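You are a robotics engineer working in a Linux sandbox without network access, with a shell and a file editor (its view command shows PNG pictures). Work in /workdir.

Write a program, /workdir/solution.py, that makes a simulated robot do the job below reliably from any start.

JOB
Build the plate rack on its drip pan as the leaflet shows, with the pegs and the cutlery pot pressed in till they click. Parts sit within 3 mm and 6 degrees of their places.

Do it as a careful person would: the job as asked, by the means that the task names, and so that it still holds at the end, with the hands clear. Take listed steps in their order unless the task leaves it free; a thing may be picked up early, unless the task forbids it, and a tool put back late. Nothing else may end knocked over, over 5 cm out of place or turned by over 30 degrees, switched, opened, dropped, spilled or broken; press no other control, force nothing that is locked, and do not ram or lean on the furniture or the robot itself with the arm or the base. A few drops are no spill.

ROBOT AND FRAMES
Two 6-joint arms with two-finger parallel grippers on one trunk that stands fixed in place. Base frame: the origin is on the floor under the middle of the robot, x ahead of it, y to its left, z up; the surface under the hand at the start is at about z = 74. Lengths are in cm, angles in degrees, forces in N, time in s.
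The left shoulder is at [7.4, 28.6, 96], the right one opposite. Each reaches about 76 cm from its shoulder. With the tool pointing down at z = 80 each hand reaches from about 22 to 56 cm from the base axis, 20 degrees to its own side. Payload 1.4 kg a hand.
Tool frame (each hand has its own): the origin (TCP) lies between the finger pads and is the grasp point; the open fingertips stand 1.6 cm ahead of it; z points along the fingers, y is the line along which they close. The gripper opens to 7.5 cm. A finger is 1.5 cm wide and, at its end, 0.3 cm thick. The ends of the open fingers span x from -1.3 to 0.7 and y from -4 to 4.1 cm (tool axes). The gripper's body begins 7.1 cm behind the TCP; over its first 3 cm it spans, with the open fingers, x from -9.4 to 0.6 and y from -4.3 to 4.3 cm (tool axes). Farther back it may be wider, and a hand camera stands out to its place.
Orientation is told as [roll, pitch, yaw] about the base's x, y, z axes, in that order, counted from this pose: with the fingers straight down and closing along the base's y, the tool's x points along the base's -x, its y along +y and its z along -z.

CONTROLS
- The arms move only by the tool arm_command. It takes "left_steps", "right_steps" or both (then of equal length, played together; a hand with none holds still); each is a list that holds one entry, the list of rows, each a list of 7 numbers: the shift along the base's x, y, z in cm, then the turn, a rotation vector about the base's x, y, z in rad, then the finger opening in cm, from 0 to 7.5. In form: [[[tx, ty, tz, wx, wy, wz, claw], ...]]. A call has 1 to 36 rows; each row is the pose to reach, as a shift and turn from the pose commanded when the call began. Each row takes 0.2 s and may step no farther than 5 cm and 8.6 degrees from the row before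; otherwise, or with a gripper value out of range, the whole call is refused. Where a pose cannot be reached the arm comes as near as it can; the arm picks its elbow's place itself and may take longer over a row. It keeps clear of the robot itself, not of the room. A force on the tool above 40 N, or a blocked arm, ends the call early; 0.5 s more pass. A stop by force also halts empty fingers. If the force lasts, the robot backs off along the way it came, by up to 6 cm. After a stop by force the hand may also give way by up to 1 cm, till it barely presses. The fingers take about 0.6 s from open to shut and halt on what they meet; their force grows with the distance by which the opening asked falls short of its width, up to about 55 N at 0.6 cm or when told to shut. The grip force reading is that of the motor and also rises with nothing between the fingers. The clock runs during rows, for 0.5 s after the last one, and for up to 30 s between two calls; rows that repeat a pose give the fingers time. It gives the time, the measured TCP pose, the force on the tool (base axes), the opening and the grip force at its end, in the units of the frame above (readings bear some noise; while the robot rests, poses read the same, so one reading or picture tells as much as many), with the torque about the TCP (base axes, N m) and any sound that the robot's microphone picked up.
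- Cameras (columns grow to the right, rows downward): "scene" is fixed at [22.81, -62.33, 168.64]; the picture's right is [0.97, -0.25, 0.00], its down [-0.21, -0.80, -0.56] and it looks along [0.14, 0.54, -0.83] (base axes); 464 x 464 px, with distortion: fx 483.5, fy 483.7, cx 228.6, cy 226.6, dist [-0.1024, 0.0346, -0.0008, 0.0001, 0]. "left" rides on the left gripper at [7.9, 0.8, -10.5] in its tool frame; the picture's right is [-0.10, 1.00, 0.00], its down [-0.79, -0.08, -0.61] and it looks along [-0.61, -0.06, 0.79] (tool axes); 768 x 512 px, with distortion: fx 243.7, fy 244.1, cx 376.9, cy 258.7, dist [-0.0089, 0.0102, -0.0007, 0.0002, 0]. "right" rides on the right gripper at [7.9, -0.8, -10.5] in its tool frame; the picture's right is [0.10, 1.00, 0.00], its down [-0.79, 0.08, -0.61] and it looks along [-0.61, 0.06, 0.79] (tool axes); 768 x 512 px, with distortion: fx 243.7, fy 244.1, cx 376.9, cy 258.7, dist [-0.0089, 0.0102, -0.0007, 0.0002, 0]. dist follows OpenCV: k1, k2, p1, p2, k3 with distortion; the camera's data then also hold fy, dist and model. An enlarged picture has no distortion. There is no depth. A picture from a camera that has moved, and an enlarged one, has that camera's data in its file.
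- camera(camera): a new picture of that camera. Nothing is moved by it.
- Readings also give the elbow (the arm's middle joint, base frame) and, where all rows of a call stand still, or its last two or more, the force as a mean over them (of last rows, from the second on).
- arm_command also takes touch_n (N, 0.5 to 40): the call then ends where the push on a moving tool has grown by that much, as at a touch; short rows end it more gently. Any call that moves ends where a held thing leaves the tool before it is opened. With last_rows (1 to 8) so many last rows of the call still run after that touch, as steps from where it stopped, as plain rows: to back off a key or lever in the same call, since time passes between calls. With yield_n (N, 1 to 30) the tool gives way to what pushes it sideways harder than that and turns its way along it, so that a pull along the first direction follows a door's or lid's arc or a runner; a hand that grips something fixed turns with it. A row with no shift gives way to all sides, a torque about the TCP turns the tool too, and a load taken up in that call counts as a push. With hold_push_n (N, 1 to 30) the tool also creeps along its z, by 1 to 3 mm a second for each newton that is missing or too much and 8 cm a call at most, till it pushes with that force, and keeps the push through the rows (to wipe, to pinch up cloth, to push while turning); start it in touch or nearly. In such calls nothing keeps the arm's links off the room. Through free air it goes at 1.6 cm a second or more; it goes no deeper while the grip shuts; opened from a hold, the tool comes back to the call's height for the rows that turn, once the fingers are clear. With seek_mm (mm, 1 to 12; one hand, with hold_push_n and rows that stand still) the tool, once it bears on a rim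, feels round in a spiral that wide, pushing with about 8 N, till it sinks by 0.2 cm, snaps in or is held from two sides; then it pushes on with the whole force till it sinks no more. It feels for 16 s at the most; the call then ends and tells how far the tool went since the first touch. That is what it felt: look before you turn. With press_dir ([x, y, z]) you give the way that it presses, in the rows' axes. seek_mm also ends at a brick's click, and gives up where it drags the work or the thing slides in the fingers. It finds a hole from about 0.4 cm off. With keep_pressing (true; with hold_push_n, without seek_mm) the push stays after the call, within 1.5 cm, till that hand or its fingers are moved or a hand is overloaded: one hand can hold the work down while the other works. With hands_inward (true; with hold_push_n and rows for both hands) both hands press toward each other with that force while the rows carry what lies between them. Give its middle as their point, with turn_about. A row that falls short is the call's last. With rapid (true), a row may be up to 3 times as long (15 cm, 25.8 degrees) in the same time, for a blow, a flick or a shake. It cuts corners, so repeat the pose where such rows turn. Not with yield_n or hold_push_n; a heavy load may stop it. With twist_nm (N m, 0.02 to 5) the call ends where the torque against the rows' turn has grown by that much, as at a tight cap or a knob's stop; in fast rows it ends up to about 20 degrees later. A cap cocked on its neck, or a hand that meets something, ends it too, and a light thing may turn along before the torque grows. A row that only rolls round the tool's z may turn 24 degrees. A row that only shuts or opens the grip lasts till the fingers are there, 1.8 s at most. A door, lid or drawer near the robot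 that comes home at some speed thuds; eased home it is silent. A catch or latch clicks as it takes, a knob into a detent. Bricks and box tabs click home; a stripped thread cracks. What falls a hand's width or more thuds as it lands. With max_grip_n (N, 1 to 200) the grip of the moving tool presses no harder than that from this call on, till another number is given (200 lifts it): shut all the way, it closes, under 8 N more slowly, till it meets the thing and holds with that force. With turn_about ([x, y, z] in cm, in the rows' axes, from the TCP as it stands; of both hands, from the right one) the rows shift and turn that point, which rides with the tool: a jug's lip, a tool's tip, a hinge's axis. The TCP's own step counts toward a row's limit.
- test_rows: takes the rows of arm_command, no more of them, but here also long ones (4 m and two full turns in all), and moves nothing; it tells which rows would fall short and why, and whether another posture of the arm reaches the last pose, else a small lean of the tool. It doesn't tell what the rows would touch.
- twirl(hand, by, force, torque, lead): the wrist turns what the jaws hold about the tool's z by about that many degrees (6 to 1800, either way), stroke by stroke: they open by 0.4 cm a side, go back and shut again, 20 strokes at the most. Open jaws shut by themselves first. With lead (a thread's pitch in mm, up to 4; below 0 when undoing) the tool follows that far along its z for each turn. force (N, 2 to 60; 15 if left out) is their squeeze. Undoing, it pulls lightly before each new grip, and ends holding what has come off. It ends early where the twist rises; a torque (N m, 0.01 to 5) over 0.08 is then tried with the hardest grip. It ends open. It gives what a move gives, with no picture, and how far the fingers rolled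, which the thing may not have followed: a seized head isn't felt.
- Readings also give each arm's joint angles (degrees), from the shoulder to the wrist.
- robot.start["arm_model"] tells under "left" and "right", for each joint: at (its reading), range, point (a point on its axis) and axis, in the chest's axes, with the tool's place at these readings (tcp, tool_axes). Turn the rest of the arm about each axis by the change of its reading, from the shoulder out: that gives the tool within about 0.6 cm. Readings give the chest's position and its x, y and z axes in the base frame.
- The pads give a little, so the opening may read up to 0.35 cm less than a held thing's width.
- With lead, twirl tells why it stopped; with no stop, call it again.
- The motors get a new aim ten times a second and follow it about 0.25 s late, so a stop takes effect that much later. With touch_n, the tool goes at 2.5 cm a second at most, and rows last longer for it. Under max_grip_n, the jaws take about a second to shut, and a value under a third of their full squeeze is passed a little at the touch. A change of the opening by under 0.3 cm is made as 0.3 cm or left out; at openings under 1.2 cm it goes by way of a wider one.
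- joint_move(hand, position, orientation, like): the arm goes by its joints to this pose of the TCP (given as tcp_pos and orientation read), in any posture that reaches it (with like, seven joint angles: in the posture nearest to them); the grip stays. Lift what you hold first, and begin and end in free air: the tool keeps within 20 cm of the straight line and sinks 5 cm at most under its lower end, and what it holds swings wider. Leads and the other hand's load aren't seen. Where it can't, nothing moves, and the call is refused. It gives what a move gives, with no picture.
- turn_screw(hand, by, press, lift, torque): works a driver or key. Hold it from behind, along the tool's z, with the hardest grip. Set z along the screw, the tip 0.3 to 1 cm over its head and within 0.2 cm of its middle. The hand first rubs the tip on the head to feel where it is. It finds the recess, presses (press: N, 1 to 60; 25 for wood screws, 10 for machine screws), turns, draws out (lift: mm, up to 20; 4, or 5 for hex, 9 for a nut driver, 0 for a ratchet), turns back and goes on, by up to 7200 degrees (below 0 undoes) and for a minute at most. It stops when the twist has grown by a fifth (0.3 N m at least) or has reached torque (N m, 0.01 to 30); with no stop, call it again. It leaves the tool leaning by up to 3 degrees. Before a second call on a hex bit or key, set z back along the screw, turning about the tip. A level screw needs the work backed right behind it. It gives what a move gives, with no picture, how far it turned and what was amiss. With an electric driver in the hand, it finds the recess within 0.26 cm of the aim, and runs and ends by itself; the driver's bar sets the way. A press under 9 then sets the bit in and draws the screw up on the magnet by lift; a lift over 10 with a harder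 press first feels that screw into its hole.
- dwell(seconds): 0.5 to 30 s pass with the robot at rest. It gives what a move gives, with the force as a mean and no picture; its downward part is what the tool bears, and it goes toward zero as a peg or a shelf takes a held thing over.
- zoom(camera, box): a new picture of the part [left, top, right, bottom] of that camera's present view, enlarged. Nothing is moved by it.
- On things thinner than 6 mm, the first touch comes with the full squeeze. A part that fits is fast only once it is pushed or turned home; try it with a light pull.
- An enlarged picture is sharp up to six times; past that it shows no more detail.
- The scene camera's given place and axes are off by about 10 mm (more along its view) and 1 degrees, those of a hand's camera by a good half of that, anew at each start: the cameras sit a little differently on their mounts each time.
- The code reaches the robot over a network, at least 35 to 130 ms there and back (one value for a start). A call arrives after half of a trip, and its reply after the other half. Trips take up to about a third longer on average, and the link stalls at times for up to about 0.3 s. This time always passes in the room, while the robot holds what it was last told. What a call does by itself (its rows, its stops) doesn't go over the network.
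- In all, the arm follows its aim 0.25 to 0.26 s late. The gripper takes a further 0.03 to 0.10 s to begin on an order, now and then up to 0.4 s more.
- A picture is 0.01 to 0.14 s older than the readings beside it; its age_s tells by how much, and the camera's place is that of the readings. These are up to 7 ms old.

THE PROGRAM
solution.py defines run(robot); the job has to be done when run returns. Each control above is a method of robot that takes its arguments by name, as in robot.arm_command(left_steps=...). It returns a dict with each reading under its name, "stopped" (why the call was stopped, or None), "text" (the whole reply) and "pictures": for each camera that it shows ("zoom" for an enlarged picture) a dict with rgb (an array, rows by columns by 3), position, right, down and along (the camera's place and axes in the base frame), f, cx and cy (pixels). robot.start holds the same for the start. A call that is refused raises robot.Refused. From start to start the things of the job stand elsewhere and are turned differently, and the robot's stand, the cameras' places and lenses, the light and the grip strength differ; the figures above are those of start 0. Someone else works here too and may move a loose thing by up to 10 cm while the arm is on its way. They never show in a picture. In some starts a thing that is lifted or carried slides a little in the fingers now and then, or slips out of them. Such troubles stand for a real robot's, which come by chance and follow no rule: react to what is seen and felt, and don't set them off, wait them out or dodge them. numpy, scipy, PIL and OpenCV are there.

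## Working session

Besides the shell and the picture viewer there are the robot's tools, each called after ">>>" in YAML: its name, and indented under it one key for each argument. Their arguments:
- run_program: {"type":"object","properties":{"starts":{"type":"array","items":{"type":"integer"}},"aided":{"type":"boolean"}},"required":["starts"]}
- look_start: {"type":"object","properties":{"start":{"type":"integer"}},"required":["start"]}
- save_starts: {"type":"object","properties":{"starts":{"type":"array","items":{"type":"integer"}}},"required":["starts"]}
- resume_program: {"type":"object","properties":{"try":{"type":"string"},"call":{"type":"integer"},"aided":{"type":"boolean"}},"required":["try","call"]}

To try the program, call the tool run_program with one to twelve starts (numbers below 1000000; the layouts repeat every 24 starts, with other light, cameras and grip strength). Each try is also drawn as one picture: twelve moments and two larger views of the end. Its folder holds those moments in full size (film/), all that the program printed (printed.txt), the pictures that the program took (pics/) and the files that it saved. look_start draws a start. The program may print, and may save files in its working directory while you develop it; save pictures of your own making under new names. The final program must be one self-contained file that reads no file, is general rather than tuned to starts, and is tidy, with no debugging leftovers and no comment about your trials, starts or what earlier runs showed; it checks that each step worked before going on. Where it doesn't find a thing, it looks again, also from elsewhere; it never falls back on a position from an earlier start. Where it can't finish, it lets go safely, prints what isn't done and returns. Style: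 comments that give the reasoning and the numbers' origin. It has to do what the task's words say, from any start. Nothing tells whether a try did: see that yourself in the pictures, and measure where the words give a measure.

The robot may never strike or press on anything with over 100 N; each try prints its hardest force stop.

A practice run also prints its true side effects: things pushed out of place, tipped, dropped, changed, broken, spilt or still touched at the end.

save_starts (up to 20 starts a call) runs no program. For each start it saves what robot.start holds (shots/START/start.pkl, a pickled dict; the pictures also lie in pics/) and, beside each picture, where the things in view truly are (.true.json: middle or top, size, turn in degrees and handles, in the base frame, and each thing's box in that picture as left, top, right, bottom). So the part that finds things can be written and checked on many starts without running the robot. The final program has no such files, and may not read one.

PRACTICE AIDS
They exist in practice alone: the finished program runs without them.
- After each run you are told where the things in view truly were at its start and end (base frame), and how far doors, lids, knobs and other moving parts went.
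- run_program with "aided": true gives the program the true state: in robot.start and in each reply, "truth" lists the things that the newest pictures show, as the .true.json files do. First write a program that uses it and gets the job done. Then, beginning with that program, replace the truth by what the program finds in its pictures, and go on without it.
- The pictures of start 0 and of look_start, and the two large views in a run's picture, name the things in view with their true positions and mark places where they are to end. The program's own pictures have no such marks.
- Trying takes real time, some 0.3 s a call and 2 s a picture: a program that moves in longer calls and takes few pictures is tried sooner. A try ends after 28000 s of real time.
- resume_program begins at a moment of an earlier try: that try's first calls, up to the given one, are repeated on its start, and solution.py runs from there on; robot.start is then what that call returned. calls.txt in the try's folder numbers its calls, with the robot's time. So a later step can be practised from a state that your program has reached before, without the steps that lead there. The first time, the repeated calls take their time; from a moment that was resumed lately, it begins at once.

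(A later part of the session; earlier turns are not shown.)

```bash
cd /workdir && cat src/d_view.py src/e_world.py
```

```text
# ---------------------------------------------------------------------------------------------
# Pictures, and fitting outlines to their edges
# ---------------------------------------------------------------------------------------------

EDGE_BINS = 8          # directions that edges are sorted into
EDGE_WORTH = 40        # the errors along an outline are alike, so it counts as this many points at most
SWELL = 0.04           # cm by which shading and blur may make a whole outline seem wider or narrower
DICE = np.random.default_rng(0)


def camera_pose(picture):
    axes = np.column_stack([picture["right"], picture["down"], picture["along"]])
    return pose(picture["position"], Rotation.from_matrix(axes).as_matrix())


def edge_bins(normals):
    return np.round(np.arctan2(normals[:, 1], normals[:, 0]) * EDGE_BINS / math.pi).astype(int) % EDGE_BINS


class Fit:
    """How a part lies in a picture: the step from where it was expected, that step's covariance and
    chi-square, how well each outline point met an edge (0 to 1), and which of the points are marks."""

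    def __init__(self, step, cov, surprise, met, marked):
        self.step, self.cov, self.surprise, self.met, self.marked = step, cov, surprise, met, marked
        self.support, self.score = met.mean(), met @ (1 + marked)
        self.marks = met[marked].mean() if marked.sum() > 8 else self.support


class View:
    """An enlarged (hence undistorted) picture and the pose `eye` of the camera that took it."""

    def __init__(self, picture, eye):
        self.rgb, self.eye = np.ascontiguousarray(picture["rgb"], np.uint8), eye
        self.f, self.centre = float(picture["f"]), np.array([picture["cx"], picture["cy"]], float) - 0.33
        self.size = np.array(self.rgb.shape[1::-1])
        # Hue counts more than lightness, because shadows draw edges in lightness alone.
        lab = cv2.cvtColor(self.rgb.astype(np.float32) / 255, cv2.COLOR_RGB2Lab) * np.float32([1, 1.5, 1.5])
        self.lab = cv2.GaussianBlur(lab, (0, 0), 0.9)
        grain = max(0.1, float(np.median(norm(self.lab[::4, 2::4] - self.lab[::4, :-2:4]))) / 2)
        self.faint = 2.5 * grain + 0.3  # the contrast at which an edge counts half
        self.covered = np.zeros(self.rgb.shape[:2], np.uint8)
        self.maps, self.arm, self.q = {}, None, None

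    def pixels(self, local):
        """Where points given in the camera's frame show."""
        return self.centre + self.f * local[..., :2] / np.maximum(local[..., 2:], 0.1)

    def project(self, points):
        return self.pixels(apply(inv(self.eye), points))

    def on_level(self, pixels, z):
        """The points at height z that show at these pixels."""
        flat = (np.asarray(pixels, float) - self.centre) / self.f
        ray = np.concatenate([flat, np.ones_like(flat[..., :1])], -1) @ self.eye[:3, :3].T
        return self.eye[:3, 3] + ray * ((z - self.eye[2, 3]) / np.minimum(ray[..., 2:], -1e-3))

    def cover_gripper(self, mount, opening, margin):
        """Mask the fingers and the palm; mount is the camera's pose in the tool's frame."""
        finger = np.r_[FINGER, [(0.6, 2.7, -6.3), (0.6, 0, -6.3), (-7, 0, -4.3)]] + [0, opening / 2, 0]
        palm = [(0.8, y, z) for y in (-5, 5) for z in (-5.3, -9)]
        self.covered[:] = 0
        for part in (finger, finger * [1, -1, 1], palm):
            corners = apply(inv(mount), part)
            corners = np.concatenate([corners + [dx, dy, 0] for dx in (-margin, margin) for dy in (-margin, margin)])
            cv2.fillConvexPoly(self.covered, cv2.convexHull(self.pixels(corners).astype(np.int32)), 1)

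    def shows(self, pixels, margin=3):
        inside = ((pixels >= margin) & (pixels < self.size - 1 - margin)).all(-1)
        at = np.where(inside[..., None], pixels, 0).astype(int)
        return inside & (self.covered[at[..., 1], at[..., 0]] == 0)

    def sample(self, pixels, image):
        flat = pixels.reshape(len(pixels), -1, 2).astype(np.float32)
        values = cv2.remap(image, flat, None, cv2.INTER_LINEAR, borderMode=cv2.BORDER_REPLICATE)
        return values.reshape(pixels.shape[:-1] + values.shape[2:])

    def lay_out(self, rows, frame):
        """For outline rows of a part at this pose: their pixels, outward normals, pixels per cm,
        and the pixels' shift with a step of the part."""
        seen = inv(self.eye) @ frame
        local = apply(seen, rows[:, :3])
        at, depth = self.pixels(local), np.maximum(local[:, 2:], 0.1)
        normal = unit(self.pixels(local + 0.01 * rows[:, 3:6] @ seen[:3, :3].T) - at)[:, ::-1] * [1, -1]
        outward = self.pixels(local + 0.01 * rows[:, 6:9] @ seen[:3, :3].T) - at
        normal *= np.where((normal * outward).sum(1) < 0, -1, 1)[:, None]
        shift = (self.eye[:3, :2].T - (local[:, :2] / depth)[..., None] * self.eye[:3, 2]) * (self.f / depth)[..., None]
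        lever = rows[:, :3] @ frame[:3, :3].T
        return at, normal, self.f / depth[:, 0], np.concatenate([shift, np.cross(lever[:, None], shift)], -1)

    def edge_maps(self, reach):
        """At half size, for each direction: how good an edge (0 to 255) there is within `reach` pixels."""
        if not self.maps:
            small = cv2.resize(self.lab, None, fx=0.5, fy=0.5, interpolation=cv2.INTER_AREA)
            gx, gy = cv2.Sobel(small, -1, 1, 0, scale=1 / 12), cv2.Sobel(small, -1, 0, 1, scale=1 / 12)
            xx, xy, yy = (gx * gx).sum(2), (gx * gy).sum(2), (gy * gy).sum(2)
            angles = np.arange(EDGE_BINS) * math.pi / EDGE_BINS
            across = np.sqrt(np.abs([c * c * xx + 2 * c * s * xy + s * s * yy
                                     for c, s in zip(np.cos(angles).tolist(), np.sin(angles).tolist())]))
            contrast = np.maximum(0, across - 1.5 * np.roll(across, EDGE_BINS // 2, 0))
            self.maps[0] = np.uint8(255 * contrast / (contrast + self.faint) * (self.covered[::2, ::2] == 0))
        if reach not in self.maps:
            disc = cv2.getStructuringElement(cv2.MORPH_ELLIPSE, (2 * (reach // 3) + 1,) * 2)
            self.maps[reach] = np.array([cv2.GaussianBlur(cv2.dilate(layer, disc), (0, 0), reach / 5)
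                                         for layer in self.maps[0]])
        return self.maps[reach]

    def search(self, rows, frame, prior):
        """The step, drawn from the prior covariance, that lays the outline best on the edges.
        Many are tried on blurred edges, then the best are varied on ever sharper ones."""
        rows = rows[::len(rows) // 160 + 1]
        at, normal, _, shift = self.lay_out(rows, frame)
        stiffness, root = np.einsum("nij,nik->jk", shift, shift) / len(rows), np.linalg.cholesky(prior)
        widths = np.sqrt(np.abs(np.linalg.eigvalsh(root.T @ stiffness @ root)))
        if widths.max() < 1.5:
            return np.zeros(6)
        bins = edge_bins(normal)
        reach = next((r for r in (2, 4, 8) if np.maximum(1, 3 * widths / r).prod() < 3000), 16)
        count = int(min(6000, 100 + 2 * np.maximum(1, 3 * widths / reach).prod()))
        steps, weights = 1.3 * DICE.standard_normal((count, 6)) @ root.T, 1 + rows[:, 10]
        steps[0] = 0
        while True:
            maps = self.edge_maps(reach)
            x, y = ((at[:, k] + steps @ shift[:, k].T + 0.5).clip(0, self.size[k] - 1).astype(int) // 2 for k in (0, 1))
            score = maps[bins, y, x] @ weights / (255 * weights.sum())
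            score -= 0.002 * (np.linalg.solve(root, steps.T) ** 2).sum(0)
            best = steps[np.argsort(-score)[:30]]
            if reach == 1:
                return best[0]
            reach //= 2
            near = np.linalg.cholesky(np.linalg.inv(np.linalg.inv(prior) + stiffness / (0.7 * reach) ** 2))
            steps = np.r_[best, np.repeat(best, 30, 0) + DICE.standard_normal((900, 6)) @ near.T]

    def edges_near(self, at, normal, shade, reach):
        """The offsets along the normals and the strengths (0 to 1) of the three best edges near each point."""
        offsets = np.arange(-reach - 2, reach + 3)
        across = at[:, None] + offsets[:, None] * normal[:, None]
        aside = np.array([-1.2, 0, 1.2])[:, None] * (normal[:, ::-1] * [1, -1])[:, None]
        profile = self.sample(across[:, :, None] + aside[:, None], self.lab).mean(2)
        slope = (profile[:, 2:] - profile[:, :-2]) / 2
        contrast = np.where(shade[:, None] == 0, norm(slope), np.maximum(1e-3, slope[..., 0] * shade[:, None]))
        before, middle, after = contrast[:, :-2], contrast[:, 1:-1], contrast[:, 2:]
        peak = middle / (middle + self.faint) * ((middle > before) & (middle >= after) & self.shows(across[:, 2:-2]))
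        exact = offsets[2:-2] + 0.5 * (after - before) / np.maximum(2 * middle - before - after, 1e-6)
        best = np.argsort(-peak, axis=1)[:, :3]
        peak = np.take_along_axis(peak, best, 1)
        return np.take_along_axis(exact, best, 1) * (peak > 0), peak * (peak > 0.3)

    def fit(self, outline, frame, prior, vague=np.zeros((0, 6))):
        """Fit a part that is expected at `frame`; outline(frame) gives its visible rows. The outline's swell
        and the `vague` steps are further unknowns, so that small faults of the outline don't pass for moves."""
        rows = outline(frame)
        if len(rows) < 15:
            return None
        extra, doubt = np.zeros(1 + len(vague)), np.linalg.inv(block_diag(prior, SWELL ** 2, np.eye(len(vague))))
        step = np.r_[self.search(rows, frame, prior), extra]
        for reach in (6, 3):
            start = np.r_[step[:6], extra]
            rows = outline(nudged(frame, step[:6]))
            if len(rows) < 15:
                return None
            at, normal, scale, shift = self.lay_out(rows, nudged(frame, step[:6]))
            slope = np.einsum("ni,nij->nj", normal, shift)
            slope = np.c_[slope, scale, slope @ vague.T]
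            noise = np.hypot(0.5, 0.02 * scale)  # half a pixel, and 0.2 mm for the shapes' bevels
            offsets, strengths = self.edges_near(at, normal, rows[:, 9], round(reach * np.median(noise)) + 1)
            for blur in np.geomspace(reach / 2, 1, 5):
                miss = (offsets - (slope @ (step - start))[:, None]) / (blur * noise[:, None])
                weight = strengths ** 2 * np.exp(-0.5 * miss ** 2)
                weight *= min(1.0, EDGE_WORTH / len(rows)) / (weight.sum(1, keepdims=True) + 0.05)
                scaled = slope / (blur * noise[:, None])
                cov = np.linalg.inv(doubt + scaled.T @ (scaled * weight.sum(1)[:, None]))
                step = step + cov @ (scaled.T @ (weight * miss).sum(1) - doubt @ step)
        met = (strengths * np.exp(-0.5 * (miss / 1.5) ** 2)).max(1)
        return Fit(step[:6], cov[:6, :6], step[:6] @ doubt[:6, :6] @ step[:6], met, rows[:, 10] > 0)


# ---------------------------------------------------------------------------------------------
# What is known: one Kalman filter over both arms' errors and the poses of all things
# ---------------------------------------------------------------------------------------------

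FIT_FLOOR = spread(0.02, 0.06)   # what no single fit can be surer than, the shapes being approximate
PILE_FLOOR = spread(0.07, 0.25)  # likewise for parts that lie on each other with play and are fitted as one
GATE = 30                        # chi-square of six numbers that chance passes once in 25,000 times
ENOUGH = 0.33                    # share of an outline that meets edges; wrong places give about 0.2
PLAIN = 0.5                      # a share that is believed even where the thing wasn't expected
CLEAR = 0.7                      # a share that no other place will better


class Thing:
    """A part or a fixture. `frame` is in the base frame, or in the tool's while an arm holds it."""

    def __init__(self, kind, frame=None):
        self.kind, self.shape, self.frame = kind, SHAPES[kind], frame
        self.holder, self.slot, self.last_fit, self.riders = None, None, None, []
        self.origin = self.collar = None  # the pose that it was taken from; a peg's pose in the stand's frame
        self.sought = False               # whether the table was searched for it since it went missing

    def amend(self, step):
        self.frame = nudged(self.frame, step)

    @property
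    def pose(self):
        return self.holder.tool @ self.frame if self.holder else self.frame

    def vague(self, eye):
        """Steps that one picture can't tell. Only a peg's width would show how far off it is and how it
        leans toward the eye, and a fault of 0.3 mm in that width would make 5 mm or 5 degrees."""
        sight = unit(self.pose[:3, 3] - eye)
        steps = block_diag(1.5 * sight, 0.2 * unit(np.cross(sight, self.pose[:3, 2])))
        return steps if "peg" in self.kind else steps[:0]

    def quality(self, fit):
        """How well a fit bears the thing out. The marks of round parts are too faint to ask for."""
        return fit.support if "peg" in self.kind or self.kind == "pot" else min(fit.support, fit.marks)


class World:
    def __init__(self):
        self.cov, self.members = np.zeros((0, 0)), []

    @property
    def things(self):
        return [member for member in self.members if isinstance(member, Thing)]

    def enter(self, member, cov):
        member.slot = np.arange(len(self.cov), len(self.cov) + len(cov))
        self.cov = block_diag(self.cov, cov)
        self.members.append(member)
        return member

    def forget(self, thing):
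        self.members.remove(thing)
        self.cov = np.delete(np.delete(self.cov, thing.slot, 0), thing.slot, 1)
        for member in self.members:
            member.slot = member.slot - 6 * (member.slot > thing.slot[0])
        thing.frame, thing.holder = thing.pose, None

    def state(self):
        return self.cov.copy(), [(member, dict(vars(member))) for member in self.members]

    def revert(self, state):
        self.cov, self.members = state[0].copy(), [member for member, _ in state[1]]
        for member, values in state[1]:
            vars(member).update(values)

    def wide(self, slot, matrix):
        """A matrix that acts on one member's numbers, widened to act on all."""
        out = np.zeros((len(matrix), len(self.cov)))
        out[:, slot] = matrix
        return out

    def remap(self, slot, matrix, added=0):
        """The errors in `slot` become matrix @ (all errors), plus new ones of covariance `added`."""
        rows = matrix @ self.cov
        self.cov[slot], self.cov[:, slot] = rows, rows.T
        self.cov[np.ix_(slot, slot)] = rows @ matrix.T + added

    def loosen(self, things, cov):
        """The things may have moved together; cov is in the axes of the first and about its origin."""
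        first = things[0].frame
        lever = sum(self.wide(thing.slot, (carried(thing.frame[:3, 3] - first[:3, 3]) @ in_axes(first)).T)
                    for thing in things)
        self.cov += lever.T @ cov @ lever

    def learn(self, matrix, prior, step, cov):
        """Take in that matrix @ errors, of covariance `prior` so far, is `step` with covariance `cov`."""
        gain = np.linalg.solve(prior, matrix @ self.cov).T
        self.cov -= gain @ (prior - cov) @ gain.T
        self.cov = (self.cov + self.cov.T) / 2
        change = gain @ step
        for member in self.members:
            member.amend(change[member.slot])

    def slopes(self, thing, point):
        """How the errors make a thing step at this point, in the base's axes."""
        own, arm = carried(point - thing.pose[:3, 3]), thing.holder
        if not arm:
            return self.wide(thing.slot, own)
        return (self.wide(thing.slot, own @ in_axes(arm.tool))
                + self.wide(arm.slot, carried(point - arm.tool[:3, 3]) @ arm.tool_slopes()))

    def assume(self, thing, base, point, step, cov, axes=slice(6)):
        """Take in that the thing lies a step farther from its base than thought, give or take cov."""
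        matrix = (self.slopes(thing, point) - self.slopes(base, point))[axes]
        self.learn(matrix, matrix @ self.cov @ matrix.T + cov, step, 0)

    def spawn(self, thing, base, local, cov):
        """Enter a thing that sits at `local` in the frame of a base, give or take cov."""
        thing.frame = base.frame @ local
        self.enter(thing, cov)
        self.remap(thing.slot, self.wide(base.slot, carried(thing.frame[:3, 3] - base.frame[:3, 3])), cov)
        return thing

    def hand_over(self, thing, arm):
        """From now on the thing rides with this arm's tool, or with none."""
        hand, at = arm or thing.holder, thing.pose
        ride = self.wide(hand.slot, carried(at[:3, 3] - hand.tool[:3, 3]) @ hand.tool_slopes())
        own = self.wide(thing.slot, np.eye(6))
        self.remap(thing.slot, in_axes(hand.tool).T @ (own - ride) if arm else in_axes(hand.tool) @ own + ride)
        thing.holder, thing.frame = arm, inv(hand.tool) @ at if arm else at

    def solids(self, without):
        """All that may be in the way of a look, each with the pose of the base frame in its own."""
        return [(CHEST, pose())] + [(member.shape, inv(member.pose)) for member in self.members if member not in without]

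    def outline(self, view, thing, riders=()):
        """A function from a pose of the thing to those of its rows, and of its riders', that nothing known hides."""
        eye, group = view.eye[:3, 3], [(member.shape, inv(thing.pose) @ member.pose) for member in (thing, *riders)]
        others = self.solids((thing, view.arm, *riders))

        def visible(frame):
            rows = np.vstack([moved_rows(local, shape.outline(apply(inv(frame @ local), eye))) for shape, local in group])
            ahead = apply(inv(view.eye) @ frame, rows[:, :3])
            rows = rows[view.shows(view.pixels(ahead)) & (ahead[:, 2] > 3) & (norm(ahead) < 65)]
            for solid, back in [(shape, inv(frame @ local)) for shape, local in group] + others:
                rows = rows[~solid.hides(apply(back @ frame, rows[:, :3]), apply(back, eye))]
            return rows
        return visible

    def apparent(self, thing, arm, at):
        """How the errors make a thing at this pose seem to step in the arm's camera."""
        matrix = -self.wide(arm.slot, carried(at[:3, 3] - arm.eye[:3, 3]) @ arm.mount_slopes())
        ride = self.wide(arm.slot, carried(at[:3, 3] - arm.tool[:3, 3]) @ arm.tool_slopes())
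        return matrix + self.slopes(thing, at[:3, 3]) - ride if thing else matrix

    def see_fingers(self, view):
        """The fingers tell how the camera sits on its mount."""
        arm = view.arm
        rows, matrix = finger_outline(arm.width), self.apparent(None, arm, arm.tool)
        prior = matrix @ self.cov @ matrix.T + spread(0.05, 0.5)
        fit = view.fit(lambda frame: rows, arm.tool, prior)
        if fit.support > 0.6:
            self.learn(matrix, prior, fit.step, fit.cov)
        return fit.support > 0.6

    def see(self, thing, view, astray=None, riders=(), firm=False):
        """Fit a thing, with any riders as one, in the view and learn from it. `astray` is the covariance, in
        the thing's axes, of a move that it may have made unseen; that is only believed if it fits clearly
        better. A thing that shows plainly a little way off is taken to have crept there, unless it is `firm`."""
        view.eye, at = view.arm.eye, thing.pose
        matrix, outline = self.apparent(thing, view.arm, at), self.outline(view, thing, riders)
        prior = matrix @ self.cov @ matrix.T + (PILE_FLOOR if riders else FIT_FLOOR)
        vague = thing.vague(view.eye[:3, 3])
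        fit = view.fit(outline, at, prior, vague)
        if fit and astray is not None and thing.quality(fit) < CLEAR:
            wider = prior + in_axes(at) @ astray @ in_axes(at).T
            other = view.fit(outline, at, wider, vague)
            if other and other.score > 1.15 * fit.score and thing.quality(other) > ENOUGH:
                self.loosen([thing, *riders], astray)
                fit, prior = other, wider
        thing.last_fit = fit
        if not fit or thing.quality(fit) < ENOUGH:
            return False
        if fit.surprise > GATE:
            if firm or thing.quality(fit) < PLAIN:
                return False
            crept = np.outer(fit.step, fit.step)
            self.loosen([thing, *riders], in_axes(at).T @ crept @ in_axes(at))
            prior = prior + crept
        # A long step is taken along slopes that only hold for short ones, so less is learnt from it.
        bent = spread(0.04 * norm(fit.step[:3]), 0.04 * math.degrees(norm(fit.step[3:])))
        self.learn(matrix, prior + bent, fit.step, fit.cov + 2 * bent)
        return True

    def swap_if_better(self, thing, view, lookalikes):
        """Put a thing that was just seen at one of the poses that look much the same (given in its own
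        frame), if its marks show clearly better there. Tells whether they do."""
        outline, loose = self.outline(view, thing, thing.riders), spread(0.25, 1)
        fits = [(view.fit(outline, frame, loose), frame) for frame in thing.frame @ np.array([pose(), *lookalikes])]
        now = fits[0][0]
        better = [(fit, frame) for fit, frame in fits
                  if now and fit and fit.marks > now.marks + 0.08 and fit.support > now.support - 0.03 and fit.score > 0.9 * now.score]
        if better:
            fit, frame = max(better, key=lambda pair: pair[0].marks)
            move = nudged(frame, fit.step) @ inv(thing.frame)
            for member in (thing, *thing.riders):
                self.remap(member.slot, self.slopes(member, (move @ member.frame)[:3, 3]))
                member.frame = move @ member.frame
            self.loosen([thing, *thing.riders], loose)
        return bool(better)
```

```bash
cd /workdir && cat src/f_arm.py src/g_plan.py
```

```text
# ---------------------------------------------------------------------------------------------
# One arm: its errors, its moves and its camera
# ---------------------------------------------------------------------------------------------

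# The true pose differs from the read one by: joint offsets; a wobble of the joints that changes
# as they move; sag under weight; a step of the arm's base; and a step of the camera's mount.
# The priors are the task's figures, shared out as fits to pictures of the kit share them out.
OFFSETS, WOBBLE, SAG, BASE, MOUNT = slice(0, 6), slice(6, 12), slice(12, 19), slice(19, 25), slice(25, 31)
WOBBLE_SPREAD = np.radians([0.12, 0.1, 0.1, 0.15, 0.15, 0.15])
PLAY = math.radians(0.14)  # the first joint's wobble is its backlash, this much to either side
ARM_PRIOR = block_diag(np.diag(np.radians([0.8, 0.8, 0.8, 1.8, 2.2, 2.8]) ** 2), np.diag(WOBBLE_SPREAD ** 2),
                       np.diag(np.radians([0.1, 0.15, 0.4, 0.8, 0.2, 0.2, 0.2]) ** 2),
                       spread(0.5, (0.8, 1.0, 0)), spread(0.6, 0.6))
FULL_OPEN = 7.5
# The joints are springs: N m per rad that they trail their aim, from the readings under a push.
STIFFNESS = np.degrees([2.0, 6.2, 7.0, 0.23, 0.18, 0.1])
# Parts of the camera's picture to enlarge: all that the gripper leaves free, and the work at the fingertips.
WIDE, CLOSE = [84, 0, 684, 400], [168, 0, 600, 288]
AFAR, AFAR_RAY = [276, 132, 492, 276], (0, -0.22, 1)  # the other hand's work, and that part's middle in the camera's axes


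class Failed(Exception):
    """A step did not work out; the job looks again and tries anew."""


class Missing(Failed):
    def __init__(self, things):
        super().__init__("the " + " and the ".join(thing.kind for thing in things) + " did not show where expected")
        self.things = things


class Arm:
    def __init__(self, robot, side, world):
        self.robot, self.side, self.world = robot, side, world
        self.linkage = Linkage(robot.start["arm_model"][side], np.array(robot.start["chest position"]))
        self.errors, self.slot, self.q = np.zeros(len(ARM_PRIOR)), None, np.zeros(6)
        self.load = np.zeros(6)  # N m on the joints from what the hand pushes on
        world.enter(self, ARM_PRIOR)
        self.take(robot.start)
        self.given_mount = inv(self.read) @ camera_pose(robot.start["pictures"][side])
        self.aim = self.read     # what the present command would read in free air, on average
        self.opening, self.clicks = FULL_OPEN, 0
        self.tried = []          # tool poses that were tried for the part in hand and have not served

    # -- From readings to true poses and back

    def sag_slopes(self, q):
        """Joint turns per sag number: four joints flex with their load, three lie on one side of their play."""
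        torque = (self.linkage.weight_torques(q) + self.load)[..., None] * np.eye(6)
        return np.concatenate([torque[..., 1:5], np.tanh(torque[..., 3:] / 0.1)], -1)

    def joint_errors(self, q):
        return self.errors[OFFSETS] + self.errors[WOBBLE] + self.sag_slopes(q) @ self.errors[SAG]

    def amend(self, step):
        self.errors = self.errors + step
        self.stance = nudged(pose(self.linkage.base), self.errors[BASE]) @ pose(-self.linkage.base)
        self.true_q = self.q + self.joint_errors(self.q)
        self.tool = self.stance @ self.linkage.chain(self.true_q)[0]

    @property
    def mount(self):
        return nudged(self.given_mount, self.errors[MOUNT])

    @property
    def eye(self):
        return self.tool @ self.mount

    @property
    def pose(self):
        return self.tool

    @property
    def shape(self):
        return Balls(hand_balls(self.width))

    def tool_slopes(self):
        jacobian, out = self.linkage.jacobian(self.true_q), np.zeros((6, len(self.errors)))
        out[:, OFFSETS] = out[:, WOBBLE] = jacobian
        out[:, SAG], out[:, BASE] = jacobian @ self.sag_slopes(self.q), carried(self.tool[:3, 3] - self.linkage.base)
        return out

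    def mount_slopes(self):
        out = np.zeros((6, len(self.errors)))
        out[:, MOUNT] = in_axes(self.tool)
        return out

    def joints_for(self, tools):
        """The joint readings at which the tool truly has these poses."""
        q = self.linkage.joints(inv(self.stance) @ tools)
        return q - self.joint_errors(q - self.errors[OFFSETS])

    def tools_at(self, q):
        return self.stance @ self.linkage.chain(q + self.joint_errors(q))[0]

    def rewobble(self, keep, fresh, mean):
        slot, step = self.slot[WOBBLE], np.zeros(len(self.errors))
        self.world.remap(slot, self.world.wide(slot, keep * np.eye(6)), np.diag(fresh ** 2))
        step[WOBBLE] = mean - self.errors[WOBBLE]
        self.amend(step)

    def unsettle(self, keep, size=1.0):
        """Part of the wobble is drawn anew, `size` times as wide as in free air."""
        self.rewobble(keep, math.sqrt(1 - keep ** 2) * size * WOBBLE_SPREAD, keep * self.errors[WOBBLE])

    def take(self, reply):
        orientation = Rotation.from_euler("xyz", reply[self.side + "_orientation"], degrees=True).as_matrix()
        self.read = pose(reply[self.side + "_tcp_pos"], orientation @ FINGERS_DOWN)
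        self.width = reply[self.side + "_grip_width"]
        self.force = np.array(reply.get(self.side + "_mean force") or reply[self.side + "_ft_force"], float)
        turned, self.q = self.linkage.joints(self.read) - self.q, self.linkage.joints(self.read)
        # The wobble is mostly new after the joints have turned by 20 degrees.
        keep = np.full(6, 0.93 * math.exp(-norm(turned) / 0.35))
        fresh, mean = np.sqrt(1 - keep ** 2) * WOBBLE_SPREAD, keep * self.errors[WOBBLE]
        # No weight loads the first joint, so in a slow turn its link stays put till the motor has crossed the play.
        left = self.errors[WOBBLE][0] - turned[0]
        keep[0], fresh[0], mean[0] = (0, WOBBLE_SPREAD[0], 0) if abs(turned[0]) > 12 * PLAY else (
            0.95 if abs(left) < PLAY else 0.3, 0.3 * PLAY, np.clip(left, -PLAY, PLAY))
        self.rewobble(keep, fresh, mean)

    # -- Moves

    def send(self, steps, opening=None, free=True):
        """Play steps from the commanded pose. Each move lands about 0.6 mm off by chance and keeps about
        half of the last one's miss, so a reading in free air counts for 0.6 in what the aim is taken to be."""
        self.opening = float(np.clip(self.opening if opening is None else opening, 0, FULL_OPEN))
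        rows = [[*map(float, step), self.opening] for step in steps]
        reply = self.robot.arm_command(**{self.side + "_steps": [rows]})
        self.take(reply)
        miss, balked = gap(self.read, nudged(self.aim, steps[-1])), "out of reach" in reply["text"]
        self.aim = nudged(nudged(self.aim, steps[-1]), miss * (1 if reply["stopped"] or balked else 0.6 * free))
        self.clicks += any("heard" in line and ("snap" in line or "click" in line) for line in reply["text"].splitlines())
        if reply["stopped"]:
            raise Failed(f"the {self.side} arm stopped: {reply['stopped']}")
        if balked and norm(miss[:3]) > 0.5:
            raise Failed(f"the {self.side} arm fell short")

    def follow(self, legs, pace=3.5):
        """Go along legs of joint readings at up to `pace` cm a row. The arm lags a quarter of a
        second and would cut corners, so each leg starts and ends slowly."""
        poses = []
        for leg in legs:
            tools = self.linkage.chain(leg)[0]
            steps = np.array([gap(b, a) for a, b in zip(tools, tools[1:])])
            run = np.r_[0, np.cumsum(np.maximum(norm(steps[:, :3]) / pace, norm(steps[:, 3:]) / 0.125))]
            speeds = np.minimum(1, np.arange(1, math.ceil(run[-1]) + 3) * 0.4)
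            at = np.cumsum(np.minimum(speeds, speeds[::-1]))
            poses.extend(self.linkage.chain(np.array([np.interp(at * run[-1] / at[-1], run, q) for q in leg.T]).T)[0])
        start = self.aim
        for first in range(0, len(poses), 36):
            self.send([gap(tool, start) for tool in poses[first:first + 36]], free=first + 36 >= len(poses))
            start = poses[first:first + 36][-1]

    def line(self, tool, pace=2.0):
        """Move the tool straight toward a true pose, as far as the joints allow. Tells whether they allow all of it."""
        step = gap(tool, self.tool)
        leg = self.joints_for(np.array([nudged(self.tool, step * part) for part in np.linspace(0, 1, 12)]))
        slack = self.linkage.slack(leg)
        count = np.cumprod(slack >= min(0.5, slack[0])).sum()
        if count > 1:
            self.follow([leg[:count]], pace)
        return count == len(leg)

    def steer(self, tool, free=True):
        """A short, slow step to a true pose, and a rest. The first joint's motor takes up its play where the
        link has to turn, and else waits in the middle of it. The aim allows for the springs' giving way to the load."""
        q = self.joints_for(tool)
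        q[0] += self.errors[WOBBLE][0] + np.clip(3 * (q[0] - self.q[0]), -PLAY, PLAY)
        step = gap(self.linkage.chain(q - self.load / STIFFNESS)[0], self.aim)
        count = min(35, 2 + int(max(norm(step[:3]) / 0.5, norm(step[3:]) / 0.05)))
        self.send([step * part for part in [*np.linspace(0, 1, count + 1)[1:], 1]], free=free)

    def settle(self, tool, within):
        """Bring the tool's point to within so many cm of its place, or as near as two steps get."""
        for _ in range(2):
            if norm(gap(tool, self.tool)[:3]) > within:
                self.steer(tool)

    def push(self, tool, force, through):
        """Hold the tool at its true pose against an upward force on the line through a point."""
        _, points, axes = self.linkage.chain(self.q)
        self.load = (np.cross(through - points, force * UP) * axes).sum(-1) / 100
        self.steer(tool, free=False)

    def grip(self, opening):
        self.send([np.zeros(6)], opening, free=False)

    # -- The camera

    def picture(self, box):
        view = View(next(iter(self.robot.zoom(camera=self.side, box=box)["pictures"].values())), self.eye)
        view.arm, view.q = self, self.q
        return view


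# ---------------------------------------------------------------------------------------------
# Keeping clear
# ---------------------------------------------------------------------------------------------

FAR = 4.0         # cm of clearance beyond which more makes no difference
LINK = 4.0        # radius of the wrist's motors and the forearm
CRUISE = 8.0      # cm over the table: above anything that may lie there unnoticed


def link_points(linkage, tools):
    """For each tool pose, points in the wrist's motors and the forearm."""
    _, joint, axis = linkage.chain(linkage.joints(tools))
    return np.stack([joint[:, 4] + 7 * axis[:, 4], joint[:, 3], 0.8 * joint[:, 3] + 0.2 * joint[:, 2]], 1)


def arm_solid(arm, tool, opening):
    """An arm as something for the other one to keep clear of, with the pose of that solid."""
    links = apply(inv(tool), link_points(arm.linkage, tool[None])[0])
    return Balls(np.r_[hand_balls(opening), np.c_[links, [LINK] * len(links)]]), tool


def riding(tools, balls):
    """The middles of balls that ride with the tool, for each tool pose."""
    return balls[:, :3] @ np.swapaxes(tools[..., :3, :3], -1, -2) + tools[..., None, :3, 3]


class Room:
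    """A snapshot of what there is to run into: the table, and solids with their poses."""

    def __init__(self, solids):
        self.solids = [(solid, inv(frame)) for solid, frame in solids]

    def distance(self, points):
        flat = points.reshape(-1, 3)
        out = flat[:, 2] - TABLE_Z
        for solid, back in self.solids:
            local = apply(back, flat)
            near = np.flatnonzero(((local > solid.low - FAR - LINK) & (local < solid.high + FAR + LINK)).all(1))
            out[near] = np.minimum(out[near], solid.distance(local[near]))
        return out.reshape(points.shape[:-1])

    def clearance(self, arm, tools, balls):
        """For each tool pose: how near the balls or the arm's links come to anything."""
        links = self.distance(link_points(arm.linkage, tools)).min(1) - LINK
        return np.minimum(np.minimum(FAR, links), (self.distance(riding(tools, balls)) - balls[:, 3]).min(1))

    def route(self, arm, goal, balls):
        """Legs of joint readings from where the arm is to the goal: the shortest way, over a few
        poses above and inward of both ends, that gains clearance and height as it leaves the ends."""
        def heights(tools):
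            return (riding(tools, balls)[..., 2] - balls[:, 3]).min(1) - TABLE_Z

        ends = np.array([arm.tool, goal])
        vias = [ends]
        for end in [*ends, nudged(arm.tool, gap(goal, arm.tool) / 2)]:
            inward = unit((arm.linkage.base - end[:3, 3]) * [1, 1, 0])
            vias.append([pose(up * UP + back * inward) @ end for up in (2, 4, 8, 13, 19) for back in (0, 3, 7, 14)])
        vias.append([tool_pose(arm.linkage.base + yawed(way) @ [32, 0, 6], way, 25) for way in (-50, -25, 0, 25, 50)])
        tools = np.concatenate(vias)
        q, free = arm.joints_for(tools), self.clearance(arm, tools, balls)
        usable = (arm.linkage.slack(q) > 2) & (free > min(2.0, free[:2].min()) - 0.15)
        usable[:2] = True
        q, tools = q[usable], tools[usable]
        cost = cdist(tools[:, :3, 3], tools[:, :3, 3]) + 12 * cdist(q, q) + 6
        checked = {}
        while True:
            lengths, before = dijkstra(cost, indices=0, return_predecessors=True)
            hops, node = [], 1
            while node:
                hops, node = [(before[node], node)] + hops, before[node]
            for a, b in hops:
                if (a, b) not in checked:
                    leg = np.linspace(q[a], q[b], int(cost[a, b] / 1.5))
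                    along = arm.tools_at(leg)
                    away, clear = cdist(along[:, :3, 3], ends[:, :3, 3]), self.clearance(arm, along, balls)
                    lack = max((np.minimum(2.0, (free[:2] + 0.25 * away).min(1)) - clear).max(),
                               0.2 * (np.minimum(CRUISE, (heights(ends) + 0.5 * away).min(1)) - heights(along)).max())
                    checked[a, b] = leg, clear.min() > min(0.5, free[:2].min() - 0.3)
                    # A way that lacks some of the margin is a last resort, and one that touches is none.
                    if lack > 0.15 or not checked[a, b][1]:
                        cost[a, b] += 300 * lack + (0 if checked[a, b][1] else 1e5)
                        break
            else:
                if not all(checked[hop][1] for hop in hops):
                    raise Failed(f"the {arm.side} arm finds no free way")
                return [checked[hop][0] for hop in hops]
```

```bash
cd /workdir && cat src/h_grasp.py src/i_find.py
```

```text
# ---------------------------------------------------------------------------------------------
# Ways to hold the parts, and to pass them from hand to hand
# ---------------------------------------------------------------------------------------------

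LIFT, BACK = 3.0, 7.0  # cm that a part rises to come free, and that the empty hand comes from along its fingers
HAND_OVER = 3.0        # what passing a part costs, in the units of the other costs


class Handling:
    """How a kind of part is held: the least and the most that the fingers span on it, how much
    wider they open, the turns about its z that leave it looking the same, and the grasps. Each
    grasp is the tool's pose in the part's frame, with a cost for carrying and one for fitting."""

    def __init__(self, widths, spare, spins, grasps):
        self.widths, self.opening = widths, min(FULL_OPEN, max(widths) + spare)
        self.spins = np.array([pose(rotation=yawed(spin)) for spin in spins])
        self.grasps, self.carrying, self.fitting = (np.array(column) for column in zip(*grasps))

    def fills(self, width):
        """Whether the fingers may be holding such a part; the pads give by up to 0.35 cm."""
        return min(self.widths) - 0.5 < width < max(self.widths) + 0.3

    def fits(self, grasp):
        """Whether the fingers come from far enough above the part to fit it."""
        return grasp[2, 2] < -0.3


def bar_grasps(reach):
    """Across the bar, with the fingertips' lowest corner 5 mm above its underside."""
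    return [(tool_pose([x, 0, 0.5 + 1.6 * math.cos(tilt) + 0.6 * abs(math.sin(tilt))], heading, lean),
             0.02 * abs(lean - 10) + 0.012 * x * x, 0.01 * abs(lean - 10) + 0.05 * abs(x))
            for heading in (0, 180) for x in np.linspace(-reach, reach, 9) for lean in (-25, -12, 0, 10, 20, 30, 40, 48)
            for tilt in [math.radians(lean)]]


def pin_grasps():
    """A foot that lies across the way of the arm, too far off for a steep hand or too near the chest, by a pin."""
    return [(tool_pose([x, 0, FOOT[2] + 0.7], heading, lean) @ pose((-0.3, 0, -1.2)),
             2.0 + 0.02 * abs(lean) + 0.2 * abs(x), 1.0 + 0.1 * abs(x))
            for x in PIN_X for heading in (60, 90, 120) for lean in (-35, -22, -10, 5, 25, 35, 45)]


def upright_grasps(heights, leans):
    """From above. At a lean of 11 degrees the softest joint, the wrist's pitch, stands right over the push."""
    return [(tool_pose([0, 0, z], 0, lean), 0.15 * k, 0.02 * abs(lean - 15) + 0.0006 * (lean - 15) ** 2)
            for k, z in enumerate(heights) for lean in leans]


def side_grasps(heights, radius):
    """For a part that lies, with the fingertips 2.5 mm above what it lies on or higher. They don't
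    serve to press it home, so the other hand has to take it over."""
    return [(pose([0, 0, z], turn([0, side * math.pi / 2, 0]))
             @ tool_pose([0, 0, max(0, 0.25 - radius + 1.6 * math.cos(tilt) + 0.6 * abs(math.sin(tilt)))], 0, lean),
             0.3 + 0.02 * abs(lean - 10), np.inf)
            for z in heights for side in (-1, 1) for lean in (-15, 0, 15, 30, 42) for tilt in [math.radians(lean)]]


ROUND = range(0, 360, 10)
LEANS = (-12, 0, 15, 25, 33, 40, 46, 52, 57, 62)
HANDLING = {
    "foot": Handling([2 * PIN_RADIUS, FOOT[1]], 1.8, (0, 180), bar_grasps(8) + pin_grasps()),
    "plain rail": Handling([RAIL[1]], 1.8, (0, 180), bar_grasps(12)),
    "green rail": Handling([RAIL[1]], 1.8, (0,), bar_grasps(12)),
    "long peg": Handling([2 * PEG_RADIUS], 1.9, ROUND, upright_grasps((7.5, 9.2), LEANS) + side_grasps((2, 5, 9), PEG_RADIUS)),
    "short peg": Handling([2 * PEG_RADIUS, 2 * CAP_RADIUS], 1.7, ROUND,
                          upright_grasps([PEG_HEIGHT["short peg"] - CAP_HEIGHT / 2], LEANS) + side_grasps((1.2, 5.8), PEG_RADIUS)),
    "pot": Handling([2 * POT_RADIUS], 1.7, ROUND, upright_grasps((6.6, 7.6), LEANS[:7]) + side_grasps((2.2, 4, 6.5), POT_RADIUS)),
}


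def backed(tools, distance):
    return tools @ pose(-distance * UP)


def strain(arm, tools, margin=1.0):
    """A cost for nearness to the joints' limits and for a bent wrist; inf where out of reach."""
    q = arm.joints_for(tools)
    slack = arm.linkage.slack(q)
    return np.where(slack > 4 * margin, 6 / np.maximum(slack, 3) + 0.3 * norm(q[..., 4:]), np.inf)


def tightness(clearance):
    return np.where(clearance > 0.2, 0.3 / np.maximum(clearance, 0.2), np.inf)


def stances(arm, room, kind, frame, grasps, margin=1.0):
    """For each grasp of a part that rests at this pose: the cost of its best spin, and that spin.
    Plans keep the full margins, so that a grasp that turns out a little off still serves."""
    how = HANDLING[kind]
    tools, hand = frame @ how.spins @ grasps[:, None], hand_balls(how.opening)
    passed = np.array([tools, raised(tools, LIFT / 2), raised(tools, LIFT), backed(tools, BACK / 2), backed(tools, BACK)])
    # The fingers must point down and close about level.
    cost, within = np.full(tools.shape[:2], np.inf), (tools[..., 2, 2] < -0.3) & (abs(tools[..., 2, 1]) < 0.5)
    cost[within] = strain(arm, passed[:, within], margin).max(0) + 3 * abs(tools[within][:, 2, 1])
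    within = np.isfinite(cost)
    if within.any():
        free = room.clearance(arm, passed[:, within].reshape(-1, 4, 4), hand).reshape(len(passed), -1).min(0)
        eyes, underside = (tools[within] @ arm.mount)[:, :3, 3], apply(frame, SHAPES[kind].balls()[::3, :3]) - [1, 0, 1]
        blind = np.mean([CHEST.hides(np.tile(point, (len(eyes), 1)), eyes) for point in underside], 0)
        cost[within] += tightness(free + 0.6 * (1 - margin)) + 6 * blind
        for tried in arm.tried:  # what failed once is shunned, within about 2 cm and 12 degrees
            off = (tools[within] - tried)[:, :3] / [0.3, 0.3, 0.3, 2]
            cost[within] += 1.5 * np.exp(-(off ** 2).sum((1, 2)))
    return cost.min(1), how.spins[cost.argmin(1)]


def meeting_poses(arm):
    """Tool poses high over the middle of the table, in which an arm can offer a part."""
    side = math.copysign(1, arm.linkage.base[1])
    tools = np.array([tool_pose([x, 4 * side, z], -side * heading, lean) @ pose(rotation=yawed(roll))
                      for x, z in ((31, 100), (38, 102)) for heading in (20, 55, 90) for lean in (15, 40, 65, 90)
                      for roll in (-90, -45, 0, 45, 90)])
    cost = np.maximum(strain(arm, tools), strain(arm, backed(tools, BACK)))
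    return tools[cost < 1.2], cost[cost < 1.2]


def takeovers(giver, taker, kind, grasp):
    """The giver holds a part by this grasp. For each meeting pose, and each grasp and spin of the
    taker: the cost of taking it over there. Also returns the meeting poses."""
    how = HANDLING[kind]
    theirs, (meetings, cost) = how.spins @ how.grasps[:, None], meeting_poses(giver)
    hand, free = hand_balls(how.opening), np.full(theirs.shape[:2], FAR)
    hand = np.r_[hand, hand_balls(min(how.widths))[hand[:, 2] > -4]]
    for mine, other in ((0, 0), (0, 2), (2, 0), (0, BACK), (BACK, 0)):
        points = riding(inv(backed(grasp, mine)) @ backed(theirs[free > 0.5], other), hand)
        free[free > 0.5] = np.minimum(free[free > 0.5], (Balls(hand).distance(points.reshape(-1, 3)).reshape(-1, len(hand)) - hand[:, 3]).min(1))
    tools = (meetings @ inv(grasp))[:, None] @ theirs[free > 0.5]
    out = np.full((len(meetings), *free.shape), np.inf)
    out[:, free > 0.5] = (np.maximum(strain(taker, tools), strain(taker, backed(tools, BACK))) + cost[:, None]
                          + 2 * tightness(free[free > 0.5] - 0.29) + HAND_OVER)
    return out + how.carrying[:, None], meetings


# ---------------------------------------------------------------------------------------------
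# Finding a thing whose place is unknown
# ---------------------------------------------------------------------------------------------

TABLE_LOW, TABLE_HIGH = np.array([8, -70]), np.array([82, 86])  # all that the arms can get at
PLAN_LEVEL, PLAN_SCALE = TABLE_Z + 1.8, 8  # plans are drawn for the height of a rail, at 8 pixels a cm
ON_SOMETHING = TABLE_Z + 0.4               # midway between the table and a board
CONVINCING = 0.40                          # things rate 0.55 to 0.8 where they are, and under 0.4 elsewhere


class Look:
    """What a kind of thing is sought by: its resting pose and how unsure that is (in its own axes),
    the outline that shows from above at one height, and the turns that this outline cannot tell.
    A bar that lies along the edge of a board is rolled by about `roll` degrees either way."""

    def __init__(self, rest, cov, rows, turns=(0,), roll=0, sweep=180, least=0.3):
        self.cov, self.rows, self.turns, self.sweep, self.least = cov, rows, turns, sweep, least
        self.rests = [rest] + [rest @ pose(1.5 * UP, turn([math.radians(side * roll), 0, 0])) @ pose(-1.5 * UP)
                               for side in (-1, 1) if roll]


def top_rows(kind, z):
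    rows = SHAPES[kind].outline(np.array([0, 0, 1000.0]))
    return rows[(abs(rows[:, 2] - z) < 0.01) & (abs(rows[:, 5]) < 0.1)]


def lying(radius, length):
    """A round part on its side, with its axis along x."""
    return pose((-length / 2, 0, ON_SOMETHING + radius), turn([0, math.pi / 2, 0]))


def peg_look(length):
    rows = [stroke([(0, side * PEG_RADIUS, 0), (0, side * PEG_RADIUS, length)], (0, side, 0)) for side in (-1, 1)]
    rows += [stroke([(0, -0.5, z), (0, 0.5, z)], (0, 0, z), spacing=0.2) for z in (-0.6, length)]
    return Look(lying(PEG_RADIUS, length), spread((1.5, 0.5, 0.8), (3, 6, 0.1)), np.vstack(rows), (0, 180))


FLAT = spread((0.6, 0.6, 0.02), (0.02, 0.02, 2))
LOOKS = {
    "pan": Look(pose(TABLE_Z * UP), FLAT, top_rows("pan", PAN_RIM)),
    "stand": Look(pose(TABLE_Z * UP), FLAT, top_rows("stand", BOARD[2]), sweep=360),
    "foot": Look(pose(ON_SOMETHING * UP), spread(0.5, (10, 2, 2)), top_rows("foot", FOOT[2]), roll=22),
    "plain rail": Look(pose(ON_SOMETHING * UP), spread(0.5, (6, 2, 2)), top_rows("plain rail", RAIL[2]), roll=16),
    "green rail": Look(pose(ON_SOMETHING * UP), spread(0.5, (6, 2, 2)), top_rows("plain rail", RAIL[2]), (0, 180), roll=16),
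    "pot": Look(lying(POT_RADIUS, POT_HEIGHT), spread((0.4, 0.8, 0.8), (12, 3, 0.1)), None, range(0, 360, 20), least=0.07),
    **{kind: peg_look(height) for kind, height in PEG_HEIGHT.items()},
}


def plan_of(view, things):
    """The view as from a camera in the same place that looks straight down, so that a flat outline
    looks alike wherever it lies. The known things are masked, except the flat ones that others lie on."""
    foot = view.eye[:2, 3]
    low, high = np.maximum(TABLE_LOW, foot.round() - 48), np.minimum(TABLE_HIGH, foot.round() + 48)
    x, y = np.meshgrid(np.arange(low[0], high[0], 1 / PLAN_SCALE), np.arange(high[1], low[1], -1 / PLAN_SCALE))
    pixels = view.project(np.dstack([x, y, 0 * x + PLAN_LEVEL]))
    plan = View({"rgb": view.sample(pixels, view.rgb), "f": PLAN_SCALE * (view.eye[2, 3] - PLAN_LEVEL),
                 "cx": PLAN_SCALE * (foot[0] - low[0]), "cy": PLAN_SCALE * (high[1] - foot[1])},
                pose(view.eye[:3, 3], np.diag([1, -1, -1])))
    plan.faint, plan.covered = view.faint, np.uint8(~view.shows(pixels))
    corners = np.array(list(itertools.product((-1, 1), repeat=3)))
    for thing in things:
        for middle, half in zip(thing.shape.middles, thing.shape.halves):
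            points = apply(thing.pose, middle + corners * (half + 0.15))
            if half[2] > 0.5 and points[:, 2].max() < view.eye[2, 3] - 3:
                cv2.fillConvexPoly(plan.covered, cv2.convexHull(plan.project(points).astype(np.int32)), 1)
    return plan


def outline_scores(look, plan, yaws):
    """How well the outline meets edges, for each yaw and every fourth pixel. What is masked gets
    the score of plain clutter, so that a thing is neither lost nor made up there."""
    maps, pad, clutter = plan.edge_maps(4), 25 * PLAN_SCALE // 2, 64
    height, width = maps.shape[1:]
    maps = np.pad(np.where(plan.covered[::2, ::2], np.uint8(clutter), maps), ((0, 0), (pad, pad), (pad, pad)),
                  constant_values=clutter)
    rows = look.rows[::len(look.rows) // 110 + 1]
    scores = np.zeros((len(yaws), height // 2, width // 2), np.float32)
    for score, yaw in zip(scores, yaws):
        at, normal, _, _ = plan.lay_out(rows, pose((*plan.eye[:2, 3], 0), yawed(yaw)) @ look.rests[0])
        for layer, (x, y) in zip(edge_bins(normal), np.round((at - plan.centre) / 2).astype(int).clip(-pad, pad) + pad):
            score += maps[layer, y:y + height:2, x:x + width:2]
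    return scores / (255 * len(rows))


def dot_scores(plan):
    """How thickly small dark dots lie, for every fourth pixel: the pot is known by its holes."""
    light = cv2.GaussianBlur(plan.lab[..., 0], (0, 0), 0.7)
    xx, yy, xy = (cv2.Sobel(light, -1, *order, scale=0.25) for order in ((2, 0), (0, 2), (1, 1)))
    hollow = np.maximum(0, (xx + yy) / 2 - np.hypot((xx - yy) / 2, xy)) ** 2 * (plan.covered == 0)
    return cv2.GaussianBlur(hollow / (hollow + 4), (0, 0), 1.5 * PLAN_SCALE)[None, ::4, ::4]


def sightings(look, plan, count):
    """The best few spots in the plan, as scores and poses on the floor."""
    yaws = np.arange(0, look.sweep, 3.0)
    scores = dot_scores(plan) if look.rows is None else outline_scores(look, plan, yaws)
    level = apply(look.rests[0], (0, 0, 0) if look.rows is None else look.rows[0, :3])[2]
    peaks = np.argwhere(scores == ndimage.maximum_filter(scores, (7, 5, 5), mode="wrap"))
    return [(scores[k, y, x], pose((*plan.on_level((4 * x + 0.5, 4 * y + 0.5), level)[:2], 0), yawed(yaws[k])))
            for k, y, x in peaks[np.argsort(-scores[tuple(peaks.T)])[:count]]]


def replay(views):
    """Each view in turn, while its arm is thought of as being where it took it."""
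    for view in views:
        arm, now = view.arm, view.arm.q
        arm.q = view.q
        arm.unsettle(0)
        view.eye = arm.eye
        yield view
        arm.q = now
        arm.unsettle(0)


def is_green(thing, view):
    """By the hue of its top: bare wood has 70 to 100 degrees in Lab, the green rail about 175."""
    pixels = view.project(apply(thing.frame, np.linspace((-13, 0.9, RAIL[2]), (13, 0.9, RAIL[2]), 40)))
    shown = view.shows(pixels)
    return shown.any() and yaw_of(np.median(view.sample(pixels[:, None], view.lab)[shown, 0, 1:], 0) @ yawed(45)[:2, :2]) % 360 > 90


def rating(world, thing, views):
    """Fit the thing in the first view and, if it shows there, in the next three. Tells how well its outline
    and its marks meet edges; a thing of which little shows rates lower. The other views have to agree."""
    if not all([world.see(thing, view, firm=True) for view in replay(views[:1])]):
        return 0
    if "rail" in thing.kind and is_green(thing, views[0]) != ("green" in thing.kind):
        return 0
    first = thing.last_fit
    fits = [(True, first)] + [(world.see(thing, view, firm=True), thing.last_fit) for view in replay(views[1:4])]
    others = Room([(other.shape, other.pose) for other in world.things if other is not thing])
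    balls = thing.shape.balls()
    sunk = others.distance(apply(thing.frame, 0.6 * thing.shape.middles[:1]))[0] < -0.1
    if sunk or (others.distance(apply(thing.frame, balls[:, :3])) - balls[:, 3]).min() > BOARD[2] + 0.7:
        return 0  # nothing lies inside another thing, or floats higher than a board would hold it
    met, marked = np.hstack([[fit.met, fit.marked] for _, fit in fits if fit])
    marked = marked if marked.any() else 1 - marked
    value = math.sqrt(met.sum() / (len(met) + 30) * (met @ marked) / (marked.sum() + 10))
    if value > CONVINCING:
        fits += [(world.see(thing, view, firm=True), thing.last_fit) for view in replay(views[4:])]
    return value * (np.mean([shown for shown, fit in fits if fit]) > 0.45)


def candidates(world, look, views):
    """Distinct spots, the likeliest first, each with the view that showed it and the others, the nearest first."""
    seen = [(score, spot, view) for view in replay(views) for score, spot in sightings(look, plan_of(view, world.things), 5)]
    taken = []
    for score, spot, view in sorted(seen, key=lambda sighting: -sighting[0]):
        if score > look.least and sum(norm(spot[:2, 3] - other[:2, 3]) < 2.5 and abs(spot[:2, 0] @ other[:2, 1]) < 0.12 for other in taken) < 2:
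            taken.append(spot)
            middle = spot[:3, 3] + PLAN_LEVEL * UP
            yield spot, sorted(views, key=lambda other: (other is not view, not other.shows(other.project(middle), 20),
                                                         norm(other.eye[:3, 3] - middle)))


def find(world, thing, views):
    """Enter the thing where the views show its kind best; tells whether they do show it."""
    look, before, last = LOOKS[thing.kind], world.state(), thing.frame
    spots, best, state = list(itertools.islice(candidates(world, look, views), 12)), CONVINCING, None
    for rest in look.rests:
        for count, ((spot, order), yaw) in enumerate(itertools.product(spots, look.turns), 1):
            thing.frame = frame = spot @ pose(rotation=yawed(yaw)) @ rest
            world.enter(thing, in_axes(frame) @ look.cov @ in_axes(frame).T + spread((0.5, 0.5, 0), 0))
            value = rating(world, thing, order)
            if value > best:
                best, state = value, world.state()
            world.revert(before)
            if state and count >= 6 and yaw == look.turns[-1]:
                break
        if best > PLAIN:
            break
    thing.frame = last
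    world.revert(state or before)
    return state is not None


def review(world, views):
    """Go over the views twice more with open mind. The first of them were read with the arms' errors
    still unknown, and an edge that was mistaken then would otherwise hold the filter off the truth."""
    for _ in range(2):
        for arm in {view.arm for view in views}:
            joints = arm.slot[:MOUNT.start]
            world.cov[np.ix_(joints, joints)] += ARM_PRIOR[:MOUNT.start, :MOUNT.start] / 4
        for thing in world.things:
            world.loosen([thing], LOOKS[thing.kind].cov / 4)
        for view in replay(views):
            for thing in world.things:
                world.see(thing, view, firm=True)
```

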